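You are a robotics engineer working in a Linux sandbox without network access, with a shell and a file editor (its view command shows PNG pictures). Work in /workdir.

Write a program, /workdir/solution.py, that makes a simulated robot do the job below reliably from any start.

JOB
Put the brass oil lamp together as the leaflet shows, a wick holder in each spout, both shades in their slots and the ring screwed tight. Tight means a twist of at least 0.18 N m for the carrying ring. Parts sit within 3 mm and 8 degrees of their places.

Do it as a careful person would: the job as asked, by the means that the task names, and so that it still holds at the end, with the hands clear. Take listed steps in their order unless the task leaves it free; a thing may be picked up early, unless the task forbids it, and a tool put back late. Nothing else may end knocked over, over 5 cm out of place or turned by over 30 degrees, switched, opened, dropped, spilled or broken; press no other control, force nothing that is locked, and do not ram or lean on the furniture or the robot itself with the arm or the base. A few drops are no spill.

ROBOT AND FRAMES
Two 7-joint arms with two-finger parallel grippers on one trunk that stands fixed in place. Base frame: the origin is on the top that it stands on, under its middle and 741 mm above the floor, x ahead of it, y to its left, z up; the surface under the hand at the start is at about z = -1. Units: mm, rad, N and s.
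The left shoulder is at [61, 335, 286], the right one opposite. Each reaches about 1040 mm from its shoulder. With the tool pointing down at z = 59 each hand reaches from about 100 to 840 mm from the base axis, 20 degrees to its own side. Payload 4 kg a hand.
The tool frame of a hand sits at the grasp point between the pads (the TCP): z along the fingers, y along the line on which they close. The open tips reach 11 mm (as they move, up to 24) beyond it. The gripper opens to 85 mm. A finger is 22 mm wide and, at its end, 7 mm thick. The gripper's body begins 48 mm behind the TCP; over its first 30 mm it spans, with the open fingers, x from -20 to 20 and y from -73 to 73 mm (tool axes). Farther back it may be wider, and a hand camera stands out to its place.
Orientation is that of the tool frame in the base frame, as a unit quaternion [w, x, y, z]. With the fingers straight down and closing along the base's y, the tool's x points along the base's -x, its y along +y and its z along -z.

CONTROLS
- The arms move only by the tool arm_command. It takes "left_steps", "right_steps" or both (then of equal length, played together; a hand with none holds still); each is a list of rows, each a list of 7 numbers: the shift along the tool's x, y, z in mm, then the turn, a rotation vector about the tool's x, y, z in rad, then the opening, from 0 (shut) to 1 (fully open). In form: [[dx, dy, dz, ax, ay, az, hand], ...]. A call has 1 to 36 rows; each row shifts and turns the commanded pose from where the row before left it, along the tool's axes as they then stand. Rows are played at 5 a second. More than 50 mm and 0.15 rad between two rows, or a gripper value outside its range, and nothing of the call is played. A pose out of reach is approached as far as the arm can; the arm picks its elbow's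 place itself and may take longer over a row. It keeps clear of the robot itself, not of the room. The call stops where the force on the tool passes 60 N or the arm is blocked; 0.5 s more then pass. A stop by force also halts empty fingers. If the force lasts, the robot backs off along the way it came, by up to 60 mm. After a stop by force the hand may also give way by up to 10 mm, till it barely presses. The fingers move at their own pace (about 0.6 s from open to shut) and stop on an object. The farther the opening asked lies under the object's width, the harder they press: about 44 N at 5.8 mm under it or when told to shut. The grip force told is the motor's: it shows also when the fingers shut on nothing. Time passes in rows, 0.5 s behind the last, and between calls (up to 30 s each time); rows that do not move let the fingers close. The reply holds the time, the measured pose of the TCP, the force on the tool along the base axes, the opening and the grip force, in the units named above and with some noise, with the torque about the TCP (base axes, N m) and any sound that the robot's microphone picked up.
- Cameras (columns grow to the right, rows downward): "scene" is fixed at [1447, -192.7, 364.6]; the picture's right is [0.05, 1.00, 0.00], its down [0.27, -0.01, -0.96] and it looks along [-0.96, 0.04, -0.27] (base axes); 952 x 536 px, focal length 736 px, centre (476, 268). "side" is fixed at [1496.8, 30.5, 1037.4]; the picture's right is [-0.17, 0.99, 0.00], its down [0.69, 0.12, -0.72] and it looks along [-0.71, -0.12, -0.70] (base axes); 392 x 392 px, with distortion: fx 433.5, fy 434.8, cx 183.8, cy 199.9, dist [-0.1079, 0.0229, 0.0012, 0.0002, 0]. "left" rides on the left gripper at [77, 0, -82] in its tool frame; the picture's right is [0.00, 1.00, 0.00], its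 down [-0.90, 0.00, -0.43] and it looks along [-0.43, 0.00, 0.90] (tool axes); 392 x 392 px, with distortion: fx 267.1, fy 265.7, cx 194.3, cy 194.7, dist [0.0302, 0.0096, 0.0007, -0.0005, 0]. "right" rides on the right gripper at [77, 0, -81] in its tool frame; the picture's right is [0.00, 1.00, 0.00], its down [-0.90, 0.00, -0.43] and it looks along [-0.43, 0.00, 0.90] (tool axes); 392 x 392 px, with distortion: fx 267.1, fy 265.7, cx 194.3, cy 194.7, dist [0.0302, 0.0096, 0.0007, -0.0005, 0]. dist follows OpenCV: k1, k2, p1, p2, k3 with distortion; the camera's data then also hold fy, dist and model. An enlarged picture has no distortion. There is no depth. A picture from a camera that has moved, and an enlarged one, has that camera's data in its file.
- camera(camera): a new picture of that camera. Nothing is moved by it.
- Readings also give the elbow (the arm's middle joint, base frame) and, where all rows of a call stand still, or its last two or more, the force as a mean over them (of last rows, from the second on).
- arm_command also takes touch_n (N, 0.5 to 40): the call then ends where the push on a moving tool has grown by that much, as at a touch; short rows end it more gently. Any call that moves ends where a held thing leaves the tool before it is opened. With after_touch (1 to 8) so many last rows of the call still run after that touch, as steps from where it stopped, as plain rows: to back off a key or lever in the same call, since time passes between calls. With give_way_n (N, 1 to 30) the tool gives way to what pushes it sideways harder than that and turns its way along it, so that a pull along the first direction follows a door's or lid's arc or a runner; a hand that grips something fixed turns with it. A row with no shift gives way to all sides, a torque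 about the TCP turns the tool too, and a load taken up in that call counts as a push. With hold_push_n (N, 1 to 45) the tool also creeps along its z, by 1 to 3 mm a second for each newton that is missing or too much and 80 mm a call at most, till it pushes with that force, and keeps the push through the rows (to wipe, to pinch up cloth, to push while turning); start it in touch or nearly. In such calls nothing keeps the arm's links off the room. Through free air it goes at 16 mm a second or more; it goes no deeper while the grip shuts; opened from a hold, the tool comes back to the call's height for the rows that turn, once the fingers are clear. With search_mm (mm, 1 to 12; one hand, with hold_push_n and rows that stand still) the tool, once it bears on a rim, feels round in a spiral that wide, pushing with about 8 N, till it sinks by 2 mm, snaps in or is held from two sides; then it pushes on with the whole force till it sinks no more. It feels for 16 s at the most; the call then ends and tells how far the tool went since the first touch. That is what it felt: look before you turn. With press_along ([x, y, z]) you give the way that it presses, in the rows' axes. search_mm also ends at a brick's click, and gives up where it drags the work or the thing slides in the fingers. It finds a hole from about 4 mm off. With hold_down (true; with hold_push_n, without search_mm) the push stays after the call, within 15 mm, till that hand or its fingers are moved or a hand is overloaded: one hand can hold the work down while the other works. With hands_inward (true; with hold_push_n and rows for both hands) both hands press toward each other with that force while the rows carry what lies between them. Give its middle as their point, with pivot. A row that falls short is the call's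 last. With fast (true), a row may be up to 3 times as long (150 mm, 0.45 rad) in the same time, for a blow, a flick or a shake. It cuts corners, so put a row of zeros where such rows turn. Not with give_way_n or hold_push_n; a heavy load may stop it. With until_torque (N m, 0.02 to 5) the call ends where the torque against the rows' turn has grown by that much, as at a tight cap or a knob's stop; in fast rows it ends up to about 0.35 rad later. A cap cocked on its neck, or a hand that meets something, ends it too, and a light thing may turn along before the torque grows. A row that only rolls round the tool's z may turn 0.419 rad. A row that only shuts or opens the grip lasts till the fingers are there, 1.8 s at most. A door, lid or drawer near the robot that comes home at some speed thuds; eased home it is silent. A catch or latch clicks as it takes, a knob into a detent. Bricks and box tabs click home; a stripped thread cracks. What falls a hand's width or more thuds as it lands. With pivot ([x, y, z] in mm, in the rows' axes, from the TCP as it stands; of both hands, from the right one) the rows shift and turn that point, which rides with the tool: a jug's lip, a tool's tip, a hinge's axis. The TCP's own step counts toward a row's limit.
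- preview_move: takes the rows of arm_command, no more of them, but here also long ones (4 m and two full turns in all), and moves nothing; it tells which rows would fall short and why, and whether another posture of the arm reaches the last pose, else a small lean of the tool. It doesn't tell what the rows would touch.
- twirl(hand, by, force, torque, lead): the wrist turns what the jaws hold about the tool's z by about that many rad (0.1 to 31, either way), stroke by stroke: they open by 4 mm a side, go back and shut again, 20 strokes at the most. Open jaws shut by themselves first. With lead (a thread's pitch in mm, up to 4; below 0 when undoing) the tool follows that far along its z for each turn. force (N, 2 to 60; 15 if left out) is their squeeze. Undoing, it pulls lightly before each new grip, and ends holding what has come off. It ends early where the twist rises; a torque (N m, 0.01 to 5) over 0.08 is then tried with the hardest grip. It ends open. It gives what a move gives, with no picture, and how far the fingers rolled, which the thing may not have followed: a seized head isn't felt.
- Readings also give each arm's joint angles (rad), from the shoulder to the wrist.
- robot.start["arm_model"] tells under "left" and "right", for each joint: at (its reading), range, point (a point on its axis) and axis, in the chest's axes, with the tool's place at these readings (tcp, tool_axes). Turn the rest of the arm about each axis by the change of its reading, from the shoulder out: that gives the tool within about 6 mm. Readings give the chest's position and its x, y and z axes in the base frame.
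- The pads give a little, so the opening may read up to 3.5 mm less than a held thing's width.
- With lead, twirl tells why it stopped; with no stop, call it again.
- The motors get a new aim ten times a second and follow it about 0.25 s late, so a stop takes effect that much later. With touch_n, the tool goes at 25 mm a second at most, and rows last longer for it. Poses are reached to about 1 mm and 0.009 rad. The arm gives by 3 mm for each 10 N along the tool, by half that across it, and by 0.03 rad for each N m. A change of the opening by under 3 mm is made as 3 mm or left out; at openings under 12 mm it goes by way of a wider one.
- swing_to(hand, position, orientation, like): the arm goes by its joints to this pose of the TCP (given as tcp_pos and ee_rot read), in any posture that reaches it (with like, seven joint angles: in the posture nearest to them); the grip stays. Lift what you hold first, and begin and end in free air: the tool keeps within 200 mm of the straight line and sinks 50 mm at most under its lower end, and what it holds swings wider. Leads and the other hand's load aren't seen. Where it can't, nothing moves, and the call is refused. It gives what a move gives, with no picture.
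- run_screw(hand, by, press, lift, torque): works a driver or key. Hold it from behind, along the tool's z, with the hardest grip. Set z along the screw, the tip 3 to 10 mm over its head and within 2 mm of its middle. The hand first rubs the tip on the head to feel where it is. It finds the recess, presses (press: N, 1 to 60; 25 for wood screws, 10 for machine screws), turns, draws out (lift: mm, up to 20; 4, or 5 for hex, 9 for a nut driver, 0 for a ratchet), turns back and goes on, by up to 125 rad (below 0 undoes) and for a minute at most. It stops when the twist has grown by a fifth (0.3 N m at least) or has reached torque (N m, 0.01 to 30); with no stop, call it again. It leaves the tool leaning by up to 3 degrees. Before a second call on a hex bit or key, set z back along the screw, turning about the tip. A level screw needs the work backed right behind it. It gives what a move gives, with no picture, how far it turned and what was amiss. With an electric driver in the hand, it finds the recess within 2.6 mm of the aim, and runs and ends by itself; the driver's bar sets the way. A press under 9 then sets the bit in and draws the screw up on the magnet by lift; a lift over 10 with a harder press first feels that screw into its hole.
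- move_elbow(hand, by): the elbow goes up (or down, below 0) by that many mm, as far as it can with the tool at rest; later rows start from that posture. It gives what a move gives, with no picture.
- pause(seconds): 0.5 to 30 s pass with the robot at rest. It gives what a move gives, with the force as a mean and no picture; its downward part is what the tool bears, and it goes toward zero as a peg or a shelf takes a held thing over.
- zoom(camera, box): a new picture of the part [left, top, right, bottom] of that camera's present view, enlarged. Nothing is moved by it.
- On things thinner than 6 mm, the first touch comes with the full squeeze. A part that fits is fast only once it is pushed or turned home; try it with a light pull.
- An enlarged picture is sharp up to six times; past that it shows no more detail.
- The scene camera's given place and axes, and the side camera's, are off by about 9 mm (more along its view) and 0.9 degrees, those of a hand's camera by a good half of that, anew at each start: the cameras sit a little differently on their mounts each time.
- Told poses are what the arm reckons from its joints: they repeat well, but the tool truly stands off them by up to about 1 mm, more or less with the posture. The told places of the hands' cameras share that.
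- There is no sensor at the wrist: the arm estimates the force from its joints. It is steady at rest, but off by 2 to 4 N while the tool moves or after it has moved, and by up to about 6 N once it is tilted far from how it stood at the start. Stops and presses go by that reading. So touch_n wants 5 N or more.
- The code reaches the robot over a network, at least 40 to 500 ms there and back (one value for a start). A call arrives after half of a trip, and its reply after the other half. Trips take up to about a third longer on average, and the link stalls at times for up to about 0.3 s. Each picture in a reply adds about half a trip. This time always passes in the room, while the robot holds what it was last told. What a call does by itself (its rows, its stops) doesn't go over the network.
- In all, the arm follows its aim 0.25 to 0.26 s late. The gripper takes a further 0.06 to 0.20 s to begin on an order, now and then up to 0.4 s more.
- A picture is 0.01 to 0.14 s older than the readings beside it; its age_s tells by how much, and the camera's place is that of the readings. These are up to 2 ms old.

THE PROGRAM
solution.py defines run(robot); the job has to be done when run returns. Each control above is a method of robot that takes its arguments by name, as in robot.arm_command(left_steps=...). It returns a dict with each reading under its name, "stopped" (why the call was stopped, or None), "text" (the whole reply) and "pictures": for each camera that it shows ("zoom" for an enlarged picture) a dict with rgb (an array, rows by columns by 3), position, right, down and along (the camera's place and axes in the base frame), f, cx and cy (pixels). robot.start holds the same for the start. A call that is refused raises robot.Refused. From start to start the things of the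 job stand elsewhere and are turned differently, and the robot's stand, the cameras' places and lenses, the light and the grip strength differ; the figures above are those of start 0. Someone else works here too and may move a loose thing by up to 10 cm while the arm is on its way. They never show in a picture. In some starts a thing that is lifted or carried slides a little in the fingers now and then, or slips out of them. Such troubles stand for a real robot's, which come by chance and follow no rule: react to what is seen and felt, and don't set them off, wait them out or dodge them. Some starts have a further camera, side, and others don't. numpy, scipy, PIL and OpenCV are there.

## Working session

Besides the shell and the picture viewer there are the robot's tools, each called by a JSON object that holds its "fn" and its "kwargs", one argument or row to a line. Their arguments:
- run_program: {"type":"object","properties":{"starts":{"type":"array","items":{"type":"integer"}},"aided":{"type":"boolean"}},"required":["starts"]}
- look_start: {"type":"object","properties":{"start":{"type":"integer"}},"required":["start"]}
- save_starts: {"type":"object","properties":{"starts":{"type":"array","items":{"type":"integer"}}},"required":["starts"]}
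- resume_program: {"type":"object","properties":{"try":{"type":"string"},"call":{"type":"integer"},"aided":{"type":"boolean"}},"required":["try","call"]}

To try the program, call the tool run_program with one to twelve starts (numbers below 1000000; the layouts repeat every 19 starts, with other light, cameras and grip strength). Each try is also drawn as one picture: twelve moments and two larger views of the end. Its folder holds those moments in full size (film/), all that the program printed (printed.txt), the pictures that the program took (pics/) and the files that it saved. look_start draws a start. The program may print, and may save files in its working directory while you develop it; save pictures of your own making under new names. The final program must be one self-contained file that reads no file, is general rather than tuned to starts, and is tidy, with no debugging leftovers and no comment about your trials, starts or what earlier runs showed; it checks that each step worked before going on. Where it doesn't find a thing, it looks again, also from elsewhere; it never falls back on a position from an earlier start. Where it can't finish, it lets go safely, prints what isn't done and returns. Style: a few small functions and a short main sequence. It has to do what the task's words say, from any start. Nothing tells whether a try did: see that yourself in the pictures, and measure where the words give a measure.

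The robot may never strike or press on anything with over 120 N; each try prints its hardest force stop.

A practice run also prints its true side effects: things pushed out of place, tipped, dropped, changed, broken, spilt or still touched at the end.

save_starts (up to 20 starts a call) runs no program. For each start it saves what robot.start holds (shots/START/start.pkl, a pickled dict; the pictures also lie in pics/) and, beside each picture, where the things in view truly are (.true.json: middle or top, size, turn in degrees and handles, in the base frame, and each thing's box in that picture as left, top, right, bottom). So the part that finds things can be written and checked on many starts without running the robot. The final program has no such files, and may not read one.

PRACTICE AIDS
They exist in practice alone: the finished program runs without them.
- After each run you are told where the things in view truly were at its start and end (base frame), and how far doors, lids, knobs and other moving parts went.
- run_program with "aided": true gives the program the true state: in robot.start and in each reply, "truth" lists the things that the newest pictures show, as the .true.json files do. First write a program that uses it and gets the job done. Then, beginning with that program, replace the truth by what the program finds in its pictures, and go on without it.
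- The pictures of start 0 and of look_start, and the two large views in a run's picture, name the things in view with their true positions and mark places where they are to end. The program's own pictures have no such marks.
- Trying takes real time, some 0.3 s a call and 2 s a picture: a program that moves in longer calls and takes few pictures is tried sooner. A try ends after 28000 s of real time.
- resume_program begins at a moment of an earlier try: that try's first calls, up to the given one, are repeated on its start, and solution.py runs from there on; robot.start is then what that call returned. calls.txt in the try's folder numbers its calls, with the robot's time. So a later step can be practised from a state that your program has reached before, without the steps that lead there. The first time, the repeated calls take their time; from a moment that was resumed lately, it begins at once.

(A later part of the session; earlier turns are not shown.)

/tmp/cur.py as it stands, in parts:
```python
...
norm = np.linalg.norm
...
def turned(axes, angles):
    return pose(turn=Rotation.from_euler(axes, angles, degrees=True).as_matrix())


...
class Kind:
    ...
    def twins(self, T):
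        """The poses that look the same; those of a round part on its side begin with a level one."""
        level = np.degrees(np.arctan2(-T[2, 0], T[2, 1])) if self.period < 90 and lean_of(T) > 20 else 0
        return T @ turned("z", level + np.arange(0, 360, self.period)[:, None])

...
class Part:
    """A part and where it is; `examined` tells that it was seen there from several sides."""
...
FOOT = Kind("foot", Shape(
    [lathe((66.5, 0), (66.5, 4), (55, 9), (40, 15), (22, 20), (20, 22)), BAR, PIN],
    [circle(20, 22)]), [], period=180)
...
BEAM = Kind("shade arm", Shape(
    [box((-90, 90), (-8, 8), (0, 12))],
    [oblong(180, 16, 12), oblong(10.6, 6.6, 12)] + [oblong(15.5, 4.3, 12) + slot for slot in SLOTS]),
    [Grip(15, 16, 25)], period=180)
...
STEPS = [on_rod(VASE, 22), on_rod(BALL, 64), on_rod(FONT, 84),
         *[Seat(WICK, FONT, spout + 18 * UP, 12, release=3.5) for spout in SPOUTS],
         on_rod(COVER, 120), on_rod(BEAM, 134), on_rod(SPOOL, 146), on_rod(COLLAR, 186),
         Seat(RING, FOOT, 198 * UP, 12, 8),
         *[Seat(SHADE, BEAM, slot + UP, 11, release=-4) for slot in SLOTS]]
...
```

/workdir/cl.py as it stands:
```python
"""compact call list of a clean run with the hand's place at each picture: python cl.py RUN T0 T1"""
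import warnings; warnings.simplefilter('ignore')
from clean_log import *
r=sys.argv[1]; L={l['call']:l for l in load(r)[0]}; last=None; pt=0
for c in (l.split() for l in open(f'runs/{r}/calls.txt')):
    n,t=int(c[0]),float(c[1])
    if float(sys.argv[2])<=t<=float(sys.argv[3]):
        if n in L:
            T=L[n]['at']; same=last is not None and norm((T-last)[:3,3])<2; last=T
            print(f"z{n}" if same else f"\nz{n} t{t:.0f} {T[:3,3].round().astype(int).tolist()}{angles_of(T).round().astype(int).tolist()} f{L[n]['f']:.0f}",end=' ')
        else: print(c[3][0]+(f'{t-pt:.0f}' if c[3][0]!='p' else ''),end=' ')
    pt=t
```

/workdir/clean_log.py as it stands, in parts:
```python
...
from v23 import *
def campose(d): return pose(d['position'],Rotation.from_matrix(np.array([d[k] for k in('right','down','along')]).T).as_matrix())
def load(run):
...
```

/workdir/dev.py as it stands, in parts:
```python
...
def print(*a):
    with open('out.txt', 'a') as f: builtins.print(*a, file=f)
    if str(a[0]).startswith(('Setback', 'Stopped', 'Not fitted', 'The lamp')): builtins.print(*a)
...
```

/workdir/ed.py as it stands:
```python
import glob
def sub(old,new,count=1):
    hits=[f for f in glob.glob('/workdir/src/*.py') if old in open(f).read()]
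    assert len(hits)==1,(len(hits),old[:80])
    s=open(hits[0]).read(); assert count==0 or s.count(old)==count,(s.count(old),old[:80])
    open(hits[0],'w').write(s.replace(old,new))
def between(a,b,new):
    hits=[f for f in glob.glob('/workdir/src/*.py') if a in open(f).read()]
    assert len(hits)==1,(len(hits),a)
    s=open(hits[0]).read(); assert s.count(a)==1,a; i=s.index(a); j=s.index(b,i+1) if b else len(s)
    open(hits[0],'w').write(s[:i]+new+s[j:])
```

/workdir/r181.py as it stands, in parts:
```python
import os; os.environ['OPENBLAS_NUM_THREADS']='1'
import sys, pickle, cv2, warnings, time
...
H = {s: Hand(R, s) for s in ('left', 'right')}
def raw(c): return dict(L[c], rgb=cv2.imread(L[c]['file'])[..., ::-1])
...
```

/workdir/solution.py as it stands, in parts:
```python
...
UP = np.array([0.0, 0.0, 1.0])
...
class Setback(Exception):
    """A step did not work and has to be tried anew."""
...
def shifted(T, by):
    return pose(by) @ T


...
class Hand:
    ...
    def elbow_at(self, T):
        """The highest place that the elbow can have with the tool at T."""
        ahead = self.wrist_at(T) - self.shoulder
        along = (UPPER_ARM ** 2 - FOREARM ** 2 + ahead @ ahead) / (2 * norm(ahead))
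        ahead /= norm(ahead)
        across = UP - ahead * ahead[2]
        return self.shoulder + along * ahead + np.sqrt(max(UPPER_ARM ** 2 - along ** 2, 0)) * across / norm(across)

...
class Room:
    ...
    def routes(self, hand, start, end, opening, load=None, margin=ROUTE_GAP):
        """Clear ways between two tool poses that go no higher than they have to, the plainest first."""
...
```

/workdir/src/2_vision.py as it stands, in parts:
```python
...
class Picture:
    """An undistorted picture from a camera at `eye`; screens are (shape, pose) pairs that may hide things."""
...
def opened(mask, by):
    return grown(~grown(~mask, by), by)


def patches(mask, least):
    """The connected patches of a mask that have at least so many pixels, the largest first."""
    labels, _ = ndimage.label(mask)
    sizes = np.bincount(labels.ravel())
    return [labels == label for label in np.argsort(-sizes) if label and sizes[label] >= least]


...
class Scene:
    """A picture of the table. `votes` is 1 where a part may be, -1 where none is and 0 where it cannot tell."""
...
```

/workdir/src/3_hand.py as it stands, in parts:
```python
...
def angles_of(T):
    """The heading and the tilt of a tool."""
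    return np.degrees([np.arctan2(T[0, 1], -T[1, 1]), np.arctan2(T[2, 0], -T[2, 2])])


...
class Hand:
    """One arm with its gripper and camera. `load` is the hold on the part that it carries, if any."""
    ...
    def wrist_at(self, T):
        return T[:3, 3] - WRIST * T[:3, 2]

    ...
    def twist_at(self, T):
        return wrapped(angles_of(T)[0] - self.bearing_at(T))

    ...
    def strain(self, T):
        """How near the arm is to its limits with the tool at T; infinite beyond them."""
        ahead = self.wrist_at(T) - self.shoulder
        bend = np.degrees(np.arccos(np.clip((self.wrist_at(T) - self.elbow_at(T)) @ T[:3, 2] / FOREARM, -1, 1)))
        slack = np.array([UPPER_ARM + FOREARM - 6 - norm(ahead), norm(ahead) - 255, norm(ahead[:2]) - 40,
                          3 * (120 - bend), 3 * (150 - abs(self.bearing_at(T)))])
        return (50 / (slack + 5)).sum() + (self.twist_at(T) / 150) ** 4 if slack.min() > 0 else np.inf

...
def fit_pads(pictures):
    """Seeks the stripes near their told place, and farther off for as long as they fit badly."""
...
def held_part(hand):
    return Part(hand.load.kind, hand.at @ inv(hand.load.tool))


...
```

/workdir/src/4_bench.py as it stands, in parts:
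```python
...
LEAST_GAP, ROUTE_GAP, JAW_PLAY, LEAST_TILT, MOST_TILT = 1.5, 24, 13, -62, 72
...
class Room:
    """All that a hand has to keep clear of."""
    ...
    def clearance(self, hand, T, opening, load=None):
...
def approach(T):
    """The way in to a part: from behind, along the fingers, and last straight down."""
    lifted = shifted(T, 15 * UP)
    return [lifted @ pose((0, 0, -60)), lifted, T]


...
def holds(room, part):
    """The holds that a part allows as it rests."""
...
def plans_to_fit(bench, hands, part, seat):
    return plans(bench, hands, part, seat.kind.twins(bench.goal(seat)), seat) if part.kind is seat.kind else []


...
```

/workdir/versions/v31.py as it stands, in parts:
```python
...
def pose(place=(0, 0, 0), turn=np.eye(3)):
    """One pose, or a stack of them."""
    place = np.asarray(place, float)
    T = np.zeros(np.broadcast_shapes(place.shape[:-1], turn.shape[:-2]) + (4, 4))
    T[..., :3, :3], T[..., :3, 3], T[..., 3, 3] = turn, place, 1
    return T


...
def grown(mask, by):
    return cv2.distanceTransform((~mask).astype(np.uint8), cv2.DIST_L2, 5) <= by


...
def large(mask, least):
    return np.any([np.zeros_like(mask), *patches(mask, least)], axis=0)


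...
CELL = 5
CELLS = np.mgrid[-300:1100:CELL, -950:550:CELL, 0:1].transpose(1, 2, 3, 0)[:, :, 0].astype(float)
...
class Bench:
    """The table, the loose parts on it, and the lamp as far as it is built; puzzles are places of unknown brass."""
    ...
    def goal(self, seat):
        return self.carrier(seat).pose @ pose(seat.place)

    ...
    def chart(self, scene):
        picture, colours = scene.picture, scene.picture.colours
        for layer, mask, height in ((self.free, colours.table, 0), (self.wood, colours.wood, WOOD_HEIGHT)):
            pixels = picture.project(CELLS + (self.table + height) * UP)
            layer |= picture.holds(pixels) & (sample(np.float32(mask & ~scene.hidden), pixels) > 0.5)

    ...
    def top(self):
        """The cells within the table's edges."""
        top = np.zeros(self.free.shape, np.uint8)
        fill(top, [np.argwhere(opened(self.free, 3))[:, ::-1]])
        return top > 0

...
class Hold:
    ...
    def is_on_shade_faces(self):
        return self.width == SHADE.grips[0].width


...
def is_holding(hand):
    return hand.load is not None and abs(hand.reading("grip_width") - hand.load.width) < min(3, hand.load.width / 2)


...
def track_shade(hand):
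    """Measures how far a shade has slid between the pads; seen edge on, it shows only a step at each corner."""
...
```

View /tmp/m.png

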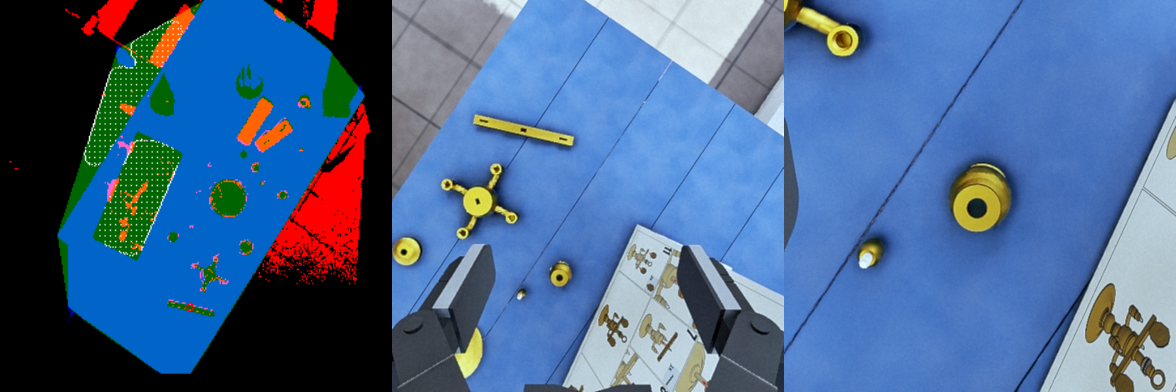

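```bash
cd /workdir && cat > r181b.py <<'E'
import os; os.environ['OPENBLAS_NUM_THREADS']='1'
import sys, pickle, cv2, warnings, glob
warnings.simplefilter('ignore')
import clean_log
from v31 import *
for r in sorted(glob.glob('runs/05[56]_*')):
    try:
        L = [l for l in clean_log.load(r[5:])[0] if 'file' in l and abs(l.get('f', 0) - 271) < 3][:6]
        b = Bench(); b.table = -3
        for l in L:
            eye = pose(l['position'], Rotation.from_matrix(np.array([l[k] for k in ('right', 'down', 'along')]).T).as_matrix())
            b.chart(Scene(Picture(dict(l, rgb=cv2.imread(l['file'])[..., ::-1]), eye), -3))
        m = opened(b.top() & ~b.free & b.wood, 1)
        print(r[5:], [(int(p.sum()), *CELLS[p].mean(0)[:2].round().astype(int).tolist()) for p in patches(m, 1) if CELLS[p].mean(0)[1] > -300])
    except Exception as e: print(r, e)
E
timeout 50 python r181b.py; grep -n "^def large" -A4 src/2_vision.py; grep -n "^def track_shade" -A22 src/5_job.py; grep -n "^def look_in_hand" -A40 src/5_job.py; grep -n "Seat(SHADE" -B14 -A2 src/1*.py
for r in 178 179 180 166; do echo $r; python cl.py 056_start$r 700 1130 | grep -E "f(4[0-9][0-9]|5[0-9][0-9]) " | cut -c1-110 | tail -7; done; python cl.py 056_start178 1030 1075 | cut -c1-150
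```

```text
211:def large(mask, least):
212-    return np.any([np.zeros_like(mask), *patches(mask, least)], axis=0)
213-
214-
215-def stencil(mask, scale):
276:def track_shade(hand):
277-    """Measures how far a shade has slid between the pads; seen edge on, it shows only a step at each corner."""
278-    picture, shade = hand.picture(held_part(hand).middle, 50), inv(hand.load.tool)
279-    shade[1, 3] = 0
280-    slides = np.mgrid[-4:4:0.25, 0:1, -25:25:0.25].reshape(3, -1).T
281-    corners = apply(hand.at @ shade, LEAF_CORNERS * [np.sign(shade[0, 0]), 1, 1] + slides[:, None])
282-    steps = norm(np.gradient(cv2.GaussianBlur(picture.tones, (0, 0), 2), axis=0), axis=2)
283-    scores = np.sqrt(sample(steps, picture.project(corners))).sum(1)
284-    hand.load.tool = inv(shade @ pose(slides[np.argmax(scores - 0.05 * slides[:, 0] ** 2 - 0.015 * abs(slides[:, 2]))]))
285-
286-
287-def look_in_hand(bench, hand):
288-    """Measures how the part sits in the fingers."""
289-    if not is_holding(hand):
290-        raise Setback(f"the {hand.load.kind.name} has slipped out")
291-    if hand.load.is_on_shade_faces():
292-        track_shade(hand)
293-        return
294-    part, axes = held_part(hand), hand.at[:3, :3]
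295-    picture = hand.picture(part.middle, min(part.kind.shape.radius, 55) + 10)
296-    picture.screens += [other.solid for other in bench.lamp]
297-    steady = best_of(Fit(*part.solid, [picture], (1.5, 1, 0.7, 0.5, 0.5, 0.5), axes) for _ in range(2))
298-    slid = best_of(Fit(part.kind.shape, shifted(part.pose, -sag * UP), [picture], (4, 1, 4, 2, 6, 2), axes)
287:def look_in_hand(bench, hand):
288-    """Measures how the part sits in the fingers."""
289-    if not is_holding(hand):
290-        raise Setback(f"the {hand.load.kind.name} has slipped out")
291-    if hand.load.is_on_shade_faces():
292-        track_shade(hand)
293-        return
294-    part, axes = held_part(hand), hand.at[:3, :3]
295-    picture = hand.picture(part.middle, min(part.kind.shape.radius, 55) + 10)
296-    picture.screens += [other.solid for other in bench.lamp]
297-    steady = best_of(Fit(*part.solid, [picture], (1.5, 1, 0.7, 0.5, 0.5, 0.5), axes) for _ in range(2))
298-    slid = best_of(Fit(part.kind.shape, shifted(part.pose, -sag * UP), [picture], (4, 1, 4, 2, 6, 2), axes)
299-                   for sag in (0, 0, 0, 0, 7, 14, 21))
300-    fit = slid if slid.quality > steady.quality + 0.06 else steady
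301-    if fit.quality > 0.55:
302-        hand.load.tool = inv(nearest_twin(Part(part.kind, fit.pose), part.pose)) @ hand.at
303-
304-
305-def peeking_pose(bench, hand, seat, goal):
306-    """A tool pose near the seat from which the camera sees the held part and, past it, where it has to go in."""
307-    room, hold, grip = Room(bench), hand.load, fingers(hand.load.width)
308-    above = shifted(goal, (seat.depth + 15) * UP) @ hold.tool
309-    heights = (0, ROD_SHOULDER - ROD_TOP) if seat.carrier is FOOT else (0,)
310-    mouth = goal[:3, 3] + np.vstack([circle(10, seat.depth + height, 12) for height in heights])
311-    rated = []
312-    for back, side, up in itertools.product(range(0, 70, 12), (0, -15, 15, -30, 30), (0, 10, 25, 40)):
313-        T = shifted(above, apply(turned("z", angles_of(above)[0]), (-back, side, up)))
314-        part, eye = Part(hold.kind, T @ inv(hold.tool)), (T @ hand.mount)[:3, 3]
315-        hidden = np.any([shape.hides(at, mouth, eye) for shape, at in (part.solid, (grip, T))], axis=0)
316-        poor_sight = 300 * hidden.mean() + 5 * room.obstruction(eye, part)
317-        rated.append((poor_sight + norm([back, side]) + abs(up - 10) + hand.strain(T), T))
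318-    clear = (T for _, T in sorted(rated, key=first) if room.clearance(hand, T, hold.width, hold) > 5)
319-    return next(clear, above)
320-
321-
322-def look_at_seat(bench, hand, seat):
323-    """Measures where the part that carries the seat stands now."""
324-    carrier, radius = bench.carrier(seat), 25 if seat.carrier is FOOT else 45
325-    picture = picture_past_load(hand, apply(bench.goal(seat), (seat.depth - 8) * UP), radius)
326-    picture.screens += [part.solid for part in bench.lamp if part is not carrier]
327-    if seat.carrier is FOOT:
289-    [Grip(50, 3, 0, bite=18, least_bite=10), Grip(48, 45.5, 75, 90, least_bite=1, tip_gap=-1.3, cost=5)]
290-    + [Grip(34.2, 68.5, 0, 0, roll, 3, least_bite=1, tip_gap=-1.3, cost=8) for roll in (-90, 90)],
291-    (0, 90, 10), period=180, count=2)
292-
293-
294-def on_rod(kind, height):
295-    return Seat(kind, FOOT, height * UP, ROD_TOP - height, np.clip(ROD_SHOULDER - height - 3, 3, 12))
296-
297-
298-KINDS = [VASE, BALL, FONT, WICK, COVER, BEAM, SPOOL, COLLAR, RING, SHADE]
299-STEPS = [on_rod(VASE, 22), on_rod(BALL, 64), on_rod(FONT, 84),
300-         *[Seat(WICK, FONT, spout + 18 * UP, 12, release=3.5) for spout in SPOUTS],
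301-         on_rod(COVER, 120), on_rod(BEAM, 134), on_rod(SPOOL, 146), on_rod(COLLAR, 186),
302-         Seat(RING, FOOT, 198 * UP, 12, 8),
303:         *[Seat(SHADE, BEAM, slot + UP, 11, release=-4) for slot in SLOTS]]
178
z718 t932 [254, 143, 137][138, 0] f437 p a2 p a3 a1 a3 p p a2 p a2 
z730 t947 [511, -65, 226][114, 0] f451 z731 p a1 a2 a1 a2 
z737 t953 [508, -57, 222][114, 0] f532 a1 p a2 
z830 t1031 [202, 190, 138][138, 0] f439 p a1 p a2 a1 a3 p p a3 p a3 p a1 
z844 t1047 [513, -66, 226][114, 0] f451 z845 p a1 a2 a1 a2 
z851 t1054 [506, -54, 212][114, 0] f522 a1 p a2 
179
z563 t764 [481, 69, 127][75, 0] f519 p a1 p a3 a1 a2 p p a3 p a2 
z692 t993 [233, 93, 136][116, 0] f456 p a1 p a3 a1 a2 p p a2 p a3 p a2 
z706 t1009 [330, -137, 225][31, 0] f483 z707 p a2 a2 a2 
z712 t1016 [341, -129, 190][30, 0] f480 a1 p a2 
z737 t1041 [201, 159, 135][116, 0] f455 p a1 p a3 a1 a2 p p a2 p a2 p a2 
z751 t1058 [454, -64, 226][30, 0] f484 z752 p a2 a1 a1 a2 a2 
z759 t1067 [465, -57, 191][30, 0] f479 a1 p a2 
180
z662 t875 [238, 36, 135][-49, 0] f476 p a1 p a2 a1 a2 p p a3 p a1 
z674 t886 [184, -139, 224][-41, 0] f514 z675 p a1 a1 a1 a1 a2 a1 a2 
z684 t895 [184, -138, 189][-41, 0] f506 a1 p a2 
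z719 t930 [190, 91, 136][-48, -1] f451 p a1 p a3 a1 a2 p p a2 p a2 
z731 t944 [283, -226, 225][-41, 0] f473 z732 p a2 a2 a2 
z737 t950 [291, -234, 191][-41, 0] f471 a1 p a2 
166
z672 t858 [182, 122, 137][128, 0] f440 p a1 p a3 a1 a2 p p a3 p a1 
z684 t871 [300, -146, 228][120, 0] f461 z685 p a1 a2 a1 a2 
z691 t878 [294, -135, 193][119, 0] f458 a1 p a2 
z713 t897 [222, 64, 138][-53, 0] f441 p a1 p a3 a1 a2 p p a3 p a3 p a2 
z727 t913 [354, -251, 228][-61, 0] f459 z728 p a2 a2 a2 a2 
z734 t920 [361, -261, 192][-60, 0] f457 a1 p a2 
a1 
z830 t1031 [202, 190, 138][138, 0] f439 p a1 p a2 a1 a3 p p a3 p a3 p a1 
z844 t1047 [513, -66, 226][114, 0] f451 z845 p a1 a2 a1 a2 
z851 t1054 [506, -54, 212][114, 0] f522 a1 p a2 
z855 t1057 [506, -55, 287][114, 0] f695 p p a3 p a3 p a1 a1 
z864 t1067 [663, -123, 360][19, 15] f1062 z865 z866 z867 z868 z869 s4 p 
```

```bash
cd /workdir && python - <<'E'
from ed import sub
sub('''    bottom = goal[2, 3]
    stages = [(bottom + max(seat.depth - 22, 7), 2), (bottom + 7, 5), (bottom + seat.release, 1.5)]
''','''    bottom, by_feel = goal[2, 3], hand.load.is_on_shade_faces()  # a shade seen edge on may seem to hang too low
    last = bottom - 35 if by_feel else bottom + seat.release
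    stages = [(bottom + max(seat.depth - 22, 7), 2), (bottom + 7, 5), (last, 1.5)]
''')
sub('''        if hand.load.is_on_shade_faces():
            track_shade(hand)
        caught_at = held_part(hand).pose[2, 3]
        if caught_at < bottom + seat.leeway or not is_holding(hand):
''','''        if by_feel:
            track_shade(hand)
        caught_at = held_part(hand).pose[2, 3]
        if bottom - 10 < caught_at < bottom + seat.leeway or not is_holding(hand):
''')
sub('''        if held_part(hand).pose[2, 3] > caught_at - 1.5:
            break
    return False
''','''        if held_part(hand).pose[2, 3] > caught_at - 1.5:
            break
    return caught_at < bottom
''')
sub("blocks = grown(opened(taken & self.wood, 1), 2) & taken","blocks = grown(large(opened(taken & self.wood, 1), 600 / CELL ** 2), 2) & taken")
E
cat src/*.py > versions/v32.py; ls v31.py versions/v31.py 2>&1
sed -i 's/from v31/from v32/' r181.py r181b.py
cat >> r181.py <<'E'
print([(int(p.sum()), *CELLS[p].mean(0)[:2].round().tolist()) for p in patches(opened(b.top() & ~b.free & b.wood, 1), 1)])
import types
L = {l['call']: l for l in clean_log.load('056_start178')[0]}
f = fit_pads([Picture(raw(c), H['left'].mount) for c in (4, 5)]); print('178 pads', f.quality, f.pose[:3, 3])
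L2 = {l['call']: l for l in clean_log.load('056_start166')[0]}
cv2.imwrite('/tmp/m.png', np.hstack([cv2.resize(cv2.imread(l['file']), (400, 400)) for l in (L[730], L[844], L[851], L2[684])]))
E
sed -i "s/runs\/05\[56\]_\*/runs\/056_*/" r181b.py
(timeout 25 python -u r181b.py > /tmp/b.txt &) ; timeout 40 python -u r181.py | cut -c1-400 | tail -12; cat /tmp/b.txt; grep -n "def go" -A28 src/3_hand.py
```

```text
ls: cannot access 'v31.py': No such file or directory
versions/v31.py
160 [('left', [], [np.float64(4.4), np.float64(6.2)]), ('right', [], [np.float64(4.4), np.float64(5.4)])]
155 [('left', [], [np.float64(4.4), np.float64(7.2)]), ('right', [], [np.float64(4.6), np.float64(5.6)])]
150 [('left', [], [np.float64(4.2), np.float64(9.7)]), ('right', [], [np.float64(4.4), np.float64(5.6)])]
145 [('left', [], [np.float64(3.9)]), ('right', [], [np.float64(4.1), np.float64(5.6)])]
140 [('left', [], [np.float64(3.9)]), ('right', [], [np.float64(4.2), np.float64(5.9)])]
130 [('left', [], [np.float64(3.8)]), ('right', [], [np.float64(8.6)])]
120 [('left', [], [np.float64(4.2)]), ('right', [], [])]
110 [('left', [], [np.float64(3.1)]), ('right', [], [])]
fit 0
spots [array([ 220., -150.,    0.]), array([ 720., -390.,    0.]), array([ 720., -470.,    0.]), array([ 700., -550.,    0.]), array([ 160., -190.,    0.])]
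[(519, -166.0, -298.0), (368, 130.0, 24.0), (265, 183.0, 96.0), (61, 86.0, -464.0), (59, 387.0, -417.0), (33, 539.0, -482.0), (25, 491.0, -476.0), (22, -252.0, 118.0), (17, 447.0, -439.0), (14, 430.0, -461.0), (13, 228.0, -448.0), (10, 400.0, -528.0), (10, 355.0, -508.0), (8, 62.0, 225.0), (5, 355.0, -40.0), (5, 580.0, -415.0)]
178 pads 0.9681938645413628 [-0.3 -4.3 11.4]
056_start160 [(369, 131, 84), (226, 216, 129), (5, 340, -95)]
056_start166 [(311, 122, 24), (252, 203, 99), (24, -172, 279)]
056_start167 [(388, 130, 22), (263, 261, 23), (5, 755, -70)]
056_start173 [(328, 170, 17), (220, 277, 110), (41, 644, -136), (21, -213, 106), (5, 655, -10)]
147:    def go(self, *way, stride=40, swing=0.14, **manner):
148-        return self.play(rows_through(self.at, way, self.opening, stride, swing), **manner)
149-
150-    def can_go(self, *way):
151-        rows = rows_through(self.at, way, self.opening, 1000, 1.6)
152-        try:
153-            return "every row is in reach" in self.robot.preview_move(**{f"{self.side}_steps": rows})["text"]
154-        except self.robot.Refused:
155-            return False
156-
157-    def move(self, *way, **manner):
158-        if not (self.can_go(*way) and self.go(*way, **manner)):
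159-            raise Setback(f"the {self.side} hand did not get through")
160-
161-    def settle(self, T):
162-        """Goes to a pose as exactly as the arm can."""
163-        self.move(T, stride=15, touch_n=9)
164-        for _ in range(3):
165-            miss = (T - self.at)[:3, 3] * [1, 1, 0]
166-            if abs(miss).max() > 0.55:
167-                self.go(shifted(self.at, 0.8 * miss))
168-
169-    def swing(self, T):
170-        """Goes by the joints into a posture with the elbow up, and tells whether there was a way."""
171-        for _ in range(3):
172-            with contextlib.suppress(self.robot.Refused):
173-                self.reply = self.robot.swing_to(
174-                    hand=self.side, position=T[:3, 3].tolist(),
175-                    orientation=np.roll(Rotation.from_matrix(T[:3, :3]).as_quat(), 1).tolist(),
```

View /tmp/m.png

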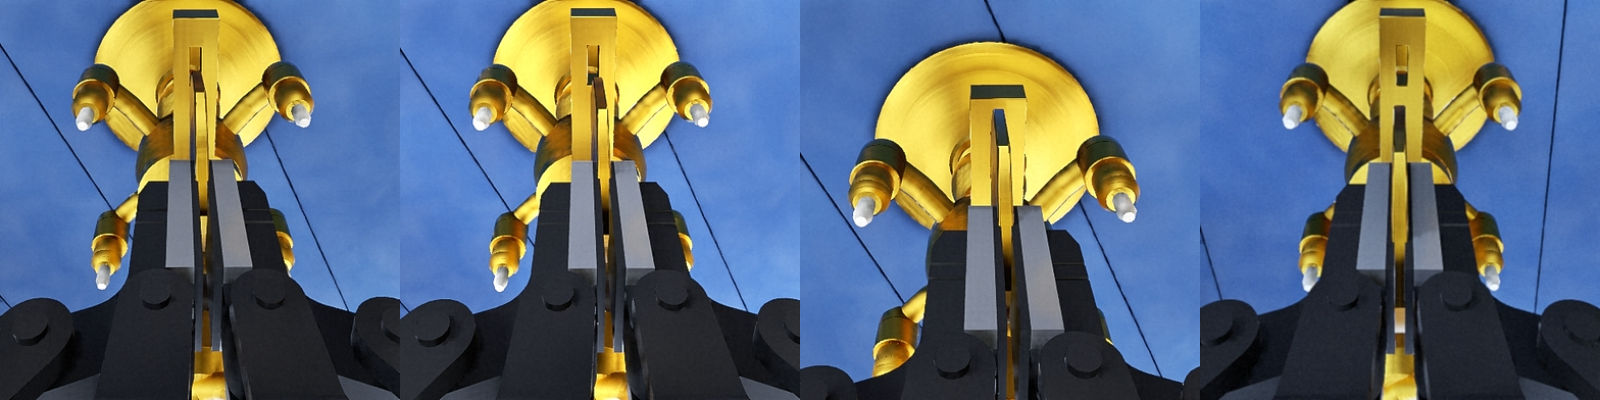

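```bash
cd /workdir && python - <<'E'
from ed import sub
sub("blocks = grown(large(opened(taken & self.wood, 1), 600 / CELL ** 2), 2) & taken","blocks = grown(opened(taken & self.wood, 1), 2) & taken")
E
cat src/*.py > versions/v32.py; sed -n 84,146p src/3_hand.py; cat > r181c.py <<'E'
import sys, pickle, warnings
warnings.simplefilter('ignore')
import clean_log
from v32 import *
np.set_printoptions(precision=1, suppress=True)
st = pickle.load(open('shots/1000/start.pkl', 'rb'))
class R: start = st
H = {s: Hand(R, s) for s in ('left', 'right')}
b = Bench(); b.table = 0
b.free, b.wood, T = pickle.load(open('/tmp/b181.pkl', 'rb'))
b.foot = Part(FOOT, pose((405, -79, 0)) @ turned('z', 84)); part = Part(BEAM, T); b.loose = [part]
for seat in STEPS:
    if seat.kind is BEAM: break
    b.fitted[seat] = Part(seat.kind, b.goal(seat))
room = Room(b, without=part); print('nearest', room.tree.query(part.middle)[0])
h = H['right']
for hold in holds(room, part):
    for tw in BEAM.twins(T):
        G = tw @ hold.tool
        print(np.round(angles_of(G)), round(h.twist_at(G)), G[:3, 3], [round(h.strain(x), 1) for x in approach(G)], round(norm(h.wrist_at(G) - h.shoulder)), round(room.clearance(h, G, hold.width + JAW_PLAY), 1))
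print('fit', [(p.hand.side, round(p.cost, 1), np.round(angles_of(p.grasp))) for p in plans_to_fit(b, list(H.values()), part, seat)])
E
timeout 40 python r181c.py; for r in runs/*_start{162,143,124,105,86}; do echo $r; python cl.py ${r#runs/} 300 1300 | grep -E "\[(7[5-9]|8[0-4])[0-9], -[0-9]+, [0-9]{2,3}\]" | cut -c1-130 | head -2; done
```

```text
    def at(self):
        return pose(self.reading("tcp_pos"), Rotation.from_quat(np.roll(self.reading("ee_rot"), -1)).as_matrix())

    def is_parked(self):
        return norm((self.at - self.rest)[:3, 3]) < 10

    def is_up(self):
        return self.at[2, 3] > SAFE_HEIGHT - 35

    def wrist_at(self, T):
        return T[:3, 3] - WRIST * T[:3, 2]

    def bearing_at(self, T):
        x, y, _ = self.wrist_at(T) - self.shoulder
        return np.degrees(np.arctan2(y, x))

    def twist_at(self, T):
        return wrapped(angles_of(T)[0] - self.bearing_at(T))

    def elbow_at(self, T):
        """The highest place that the elbow can have with the tool at T."""
        ahead = self.wrist_at(T) - self.shoulder
        along = (UPPER_ARM ** 2 - FOREARM ** 2 + ahead @ ahead) / (2 * norm(ahead))
        ahead /= norm(ahead)
        across = UP - ahead * ahead[2]
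        return self.shoulder + along * ahead + np.sqrt(max(UPPER_ARM ** 2 - along ** 2, 0)) * across / norm(across)

    def strain(self, T):
        """How near the arm is to its limits with the tool at T; infinite beyond them."""
        ahead = self.wrist_at(T) - self.shoulder
        bend = np.degrees(np.arccos(np.clip((self.wrist_at(T) - self.elbow_at(T)) @ T[:3, 2] / FOREARM, -1, 1)))
        slack = np.array([UPPER_ARM + FOREARM - 6 - norm(ahead), norm(ahead) - 255, norm(ahead[:2]) - 40,
                          3 * (120 - bend), 3 * (150 - abs(self.bearing_at(T)))])
        return (50 / (slack + 5)).sum() + (self.twist_at(T) / 150) ** 4 if slack.min() > 0 else np.inf

    def play(self, rows, **manner):
        """Plays the rows and tells whether all of them ran."""
        for begin in range(0, len(rows), 36):
            try:
                self.reply = self.robot.arm_command(**{f"{self.side}_steps": rows[begin:begin + 36]}, **manner)
            except self.robot.Refused:
                return False
            self.heard_fall |= "thud" in self.reply["text"]
            if self.reply["stopped"] or "out of reach" in self.reply["text"]:
                return False
        return True

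    def stay(self, count=1, **manner):
        self.play([[0, 0, 0, 0, 0, 0, self.opening / FULL_OPENING]] * count, **manner)

    def roll(self, angle, **manner):
        count = int(abs(angle) / 22) + 1
        row = [0, 0, 0, 0, 0, float(np.radians(angle / count)), self.opening / FULL_OPENING]
        return self.play([row] * count, **manner)

    def set_opening(self, opening):
        self.opening = float(opening)
        self.stay()

    def release(self, play):
        self.set_opening(self.load.width + play)
        self.load = None

nearest 280.4604293086668
[ 77. -20.] 62 [ 799.1 -217.5   27.3] [inf, inf, inf] 793 -35.1
[-103.  -20.] -103 [ 797.1 -226.2   27.3] [np.float64(3.9), np.float64(3.6), np.float64(3.5)] 715 -2.6
[ 77. -10.] 65 [ 798.6 -219.9   26.4] [inf, inf, inf] 769 -33.4
[-103.  -10.] -107 [ 797.7 -223.8   26.4] [inf, inf, inf] 729 -14.6
[77.  0.] 69 [ 798.1 -221.9   25.6] [inf, inf, inf] 748 -31.0
[-103.   -0.] -111 [ 798.1 -221.9   25.6] [inf, inf, inf] 748 -31.0
[77. 10.] 73 [ 797.7 -223.8   26.4] [inf, inf, inf] 729 -14.6
[-103.   10.] -115 [ 798.6 -219.9   26.4] [inf, inf, inf] 769 -33.4
[77. 15.] 75 [ 797.4 -225.    27.2] [np.float64(6.8), np.float64(5.1), np.float64(4.7)] 722 -6.5
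[-103.   15.] -117 [ 798.8 -218.7   27.2] [inf, inf, inf] 781 -34.7
[77. 20.] 77 [ 797.1 -226.2   27.3] [np.float64(3.8), np.float64(3.4), np.float64(3.3)] 715 -2.6
[-103.   20.] -118 [ 799.1 -217.5   27.3] [inf, inf, inf] 793 -35.1
[77. 25.] 79 [ 796.9 -227.3   26.9] [np.float64(2.9), np.float64(2.8), np.float64(2.7)] 709 -0.4
[-103.   25.] -120 [ 799.3 -216.5   26.9] [inf, inf, inf] 805 -36.1
[77. 30.] 81 [ 796.6 -228.5   26.8] [np.float64(2.5), np.float64(2.4), np.float64(2.4)] 705 0.1
[-103.   30.] -122 [ 799.6 -215.2   26.8] [inf, inf, inf] 818 -36.2
[77. 35.] 83 [ 796.5 -229.3   26.9] [np.float64(2.3), np.float64(2.3), np.float64(2.3)] 702 -1.7
[-103.   35.] -123 [ 799.8 -214.4   26.9] [inf, inf, inf] 831 -34.6
[77. 40.] 85 [ 796.2 -230.3   26.2] [np.float64(2.2), np.float64(2.2), np.float64(2.2)] 700 -4.6
[-103.   40.] -124 [ 800.  -213.4   26.2] [inf, inf, inf] 843 -31.8
[77. 50.] 88 [ 795.8 -232.1   24.5] [np.float64(2.2), np.float64(2.2), np.float64(2.2)] 700 -35.2
[-103.   50.] -126 [ 800.4 -211.6   24.5] [inf, inf, inf] 868 -29.5
[77. 60.] 91 [ 795.6 -233.3   21.8] [np.float64(2.5), np.float64(2.5), np.float64(2.6)] 705 -50.9
[-103.   60.] -128 [ 800.7 -210.4   21.8] [inf, inf, inf] 892 -25.0
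[77. 70.] 93 [ 794.6 -237.5   26.7] [np.float64(3.4), np.float64(3.1), np.float64(3.5)] 715 -47.7
[-103.   70.] -129 [ 801.6 -206.2   26.7] [inf, inf, inf] 916 -18.4
fit []
runs/055_start162
z366 t462 [792, -254, 87][77, 25] f276 p a1 p a3 a1 a2 z373 p p a3 p a3 p a1 
runs/050_start143
z410 t611 [793, -256, 89][78, 25] f302 p a1 p a3 a1 a2 z417 p p a4 p a3 p a1 
runs/045_start124
z398 t560 [793, -255, 89][77, 25] f308 p a1 p a3 a2 a2 
z405 t569 [791, -253, 87][77, 25] f271 p p a3 p a3 p a1 
runs/047_start124
runs/048_start124
runs/049_start124
runs/037_start105
z390 t509 [793, -254, 91][77, 25] f278 p a1 p a3 a1 a2 p p a3 p a3 p a1 
runs/036_start86
z391 t516 [793, -254, 90][77, 25] f292 p a1 p a3 a1 a2 p p a3 p a3 p a1 
Traceback (most recent call last):
  File "/workdir/cl.py", line 4, in <module>
    r=sys.argv[1]; L={l['call']:l for l in load(r)[0]}; last=None; pt=0
                                           ~~~~^^^
  File "/workdir/clean_log.py", line 20, in load
    h.picture=picture; ok=h.calibrate(); mounts[side]=h.mount
                          ~~~~~~~~~~~^^
  File "/workdir/versions/v23.py", line 875, in calibrate
    pictures = [self.picture(apply(self.at, (11, y, -11)), 33) for y in (-46, 46)]
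                ~~~~~~~~~~~~^^^^^^^^^^^^^^^^^^^^^^^^^^^^^^^^^^
  File "/workdir/clean_log.py", line 19, in picture
    i=next(it); return Picture(dict(ds[i],rgb=cv2.imread(fs[i][:-4]+'png')[...,::-1]),h.mount)
StopIteration
Traceback (most recent call last):
  File "/workdir/cl.py", line 4, in <module>
    r=sys.argv[1]; L={l['call']:l for l in load(r)[0]}; last=None; pt=0
                                           ~~~~^^^
  File "/workdir/clean_log.py", line 20, in load
    h.picture=picture; ok=h.calibrate(); mounts[side]=h.mount
                          ~~~~~~~~~~~^^
  File "/workdir/versions/v23.py", line 875, in calibrate
    pictures = [self.picture(apply(self.at, (11, y, -11)), 33) for y in (-46, 46)]
                ~~~~~~~~~~~~^^^^^^^^^^^^^^^^^^^^^^^^^^^^^^^^^^
  File "/workdir/clean_log.py", line 19, in picture
    i=next(it); return Picture(dict(ds[i],rgb=cv2.imread(fs[i][:-4]+'png')[...,::-1]),h.mount)
StopIteration
Traceback (most recent call last):
  File "/workdir/cl.py", line 4, in <module>
    r=sys.argv[1]; L={l['call']:l for l in load(r)[0]}; last=None; pt=0
                                           ~~~~^^^
  File "/workdir/clean_log.py", line 20, in load
    h.picture=picture; ok=h.calibrate(); mounts[side]=h.mount
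                          ~~~~~~~~~~~^^
  File "/workdir/versions/v23.py", line 875, in calibrate
    pictures = [self.picture(apply(self.at, (11, y, -11)), 33) for y in (-46, 46)]
                ~~~~~~~~~~~~^^^^^^^^^^^^^^^^^^^^^^^^^^^^^^^^^^
  File "/workdir/clean_log.py", line 19, in picture
    i=next(it); return Picture(dict(ds[i],rgb=cv2.imread(fs[i][:-4]+'png')[...,::-1]),h.mount)
StopIteration
```

```bash
cd /workdir && python - <<'E'
from ed import sub
sub('''        self.failed_grasps, self.puzzles, self.bar_yaws = [], [], []
''','''        self.failed_grasps, self.puzzles, self.bar_yaws = [], [], []
        self.berth = 60  # how far things have to stay from the middle line of an arm
''')
sub('''        self.tree = cKDTree(self.points)

    def clearance''','''        self.tree, self.berth = cKDTree(self.points), bench.berth

    def clearance''')
sub("distance_upper_bound=90)[0].min() - 60]","distance_upper_bound=90)[0].min() - self.berth]")
sub('''    if not plan:
        raise Setback(f"the {seat.kind.name} cannot''','''    if not plan:
        bench.berth = max(bench.berth - 4, 48)
        raise Setback(f"the {seat.kind.name} cannot''')
E
cat src/*.py > versions/v32.py; cp versions/v32.py solution.py
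cat >> r181c.py <<'E'
for b.berth in (60, 56, 52, 48):
    P = sorted(plans_to_fit(b, list(H.values()), part, seat), key=lambda p: p.cost); out = [b.berth, len(P)]
    if P:
        p = P[0]; G = p.grasp; hov = approach(G)[0]
        ua = np.linspace(h.shoulder, h.elbow_at(G), 11); arm = np.vstack([ua[4:], np.linspace(ua[-1], h.wrist_at(G), 6)])
        d, i = room.tree.query(arm); out += [np.round(angles_of(G)), arm[d.argmin()], room.points[i[d.argmin()]]]
        out += [len(list(itertools.islice(Room(b).routes(h, h.rest, hov, p.hold.width + JAW_PLAY), 3))), len(list(itertools.islice(Room(b, part).routes(h, hov, shifted(p.goal @ p.hold.tool, (seat.depth + 15) * UP), p.hold.width, p.hold), 3)))]
    print(out)
E
timeout 40 python r181c.py | tail -4; diff versions/v31.py versions/v32.py; awk 'length>120' solution.py | wc -l; python -c "import solution"
```

```text
[60, 0]
[56, 6, array([77., 30.]), array([ 222.3, -341.5,  329.4]), array([ 220., -350.,  270.]), 3, 3]
[52, 12, array([77., 30.]), array([ 222.3, -341.5,  329.4]), array([ 220., -350.,  270.]), 3, 3]
[48, 12, array([77., 30.]), array([ 222.3, -341.5,  329.4]), array([ 220., -350.,  270.]), 3, 3]
924a925
>         self.berth = 60  # how far things have to stay from the middle line of an arm
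1070c1071
<         self.tree = cKDTree(self.points)
---
>         self.tree, self.berth = cKDTree(self.points), bench.berth
1076c1077
<                 self.tree.query(arm, distance_upper_bound=90)[0].min() - 60]
---
>                 self.tree.query(arm, distance_upper_bound=90)[0].min() - self.berth]
1658,1659c1659,1661
<     bottom = goal[2, 3]
<     stages = [(bottom + max(seat.depth - 22, 7), 2), (bottom + 7, 5), (bottom + seat.release, 1.5)]
---
>     bottom, by_feel = goal[2, 3], hand.load.is_on_shade_faces()  # a shade seen edge on may seem to hang too low
>     last = bottom - 35 if by_feel else bottom + seat.release
>     stages = [(bottom + max(seat.depth - 22, 7), 2), (bottom + 7, 5), (last, 1.5)]
1662c1664
<         if hand.load.is_on_shade_faces():
---
>         if by_feel:
1665c1667
<         if caught_at < bottom + seat.leeway or not is_holding(hand):
---
>         if bottom - 10 < caught_at < bottom + seat.leeway or not is_holding(hand):
1670c1672
<     return False
---
>     return caught_at < bottom
1796a1799
>         bench.berth = max(bench.berth - 4, 48)
0
```

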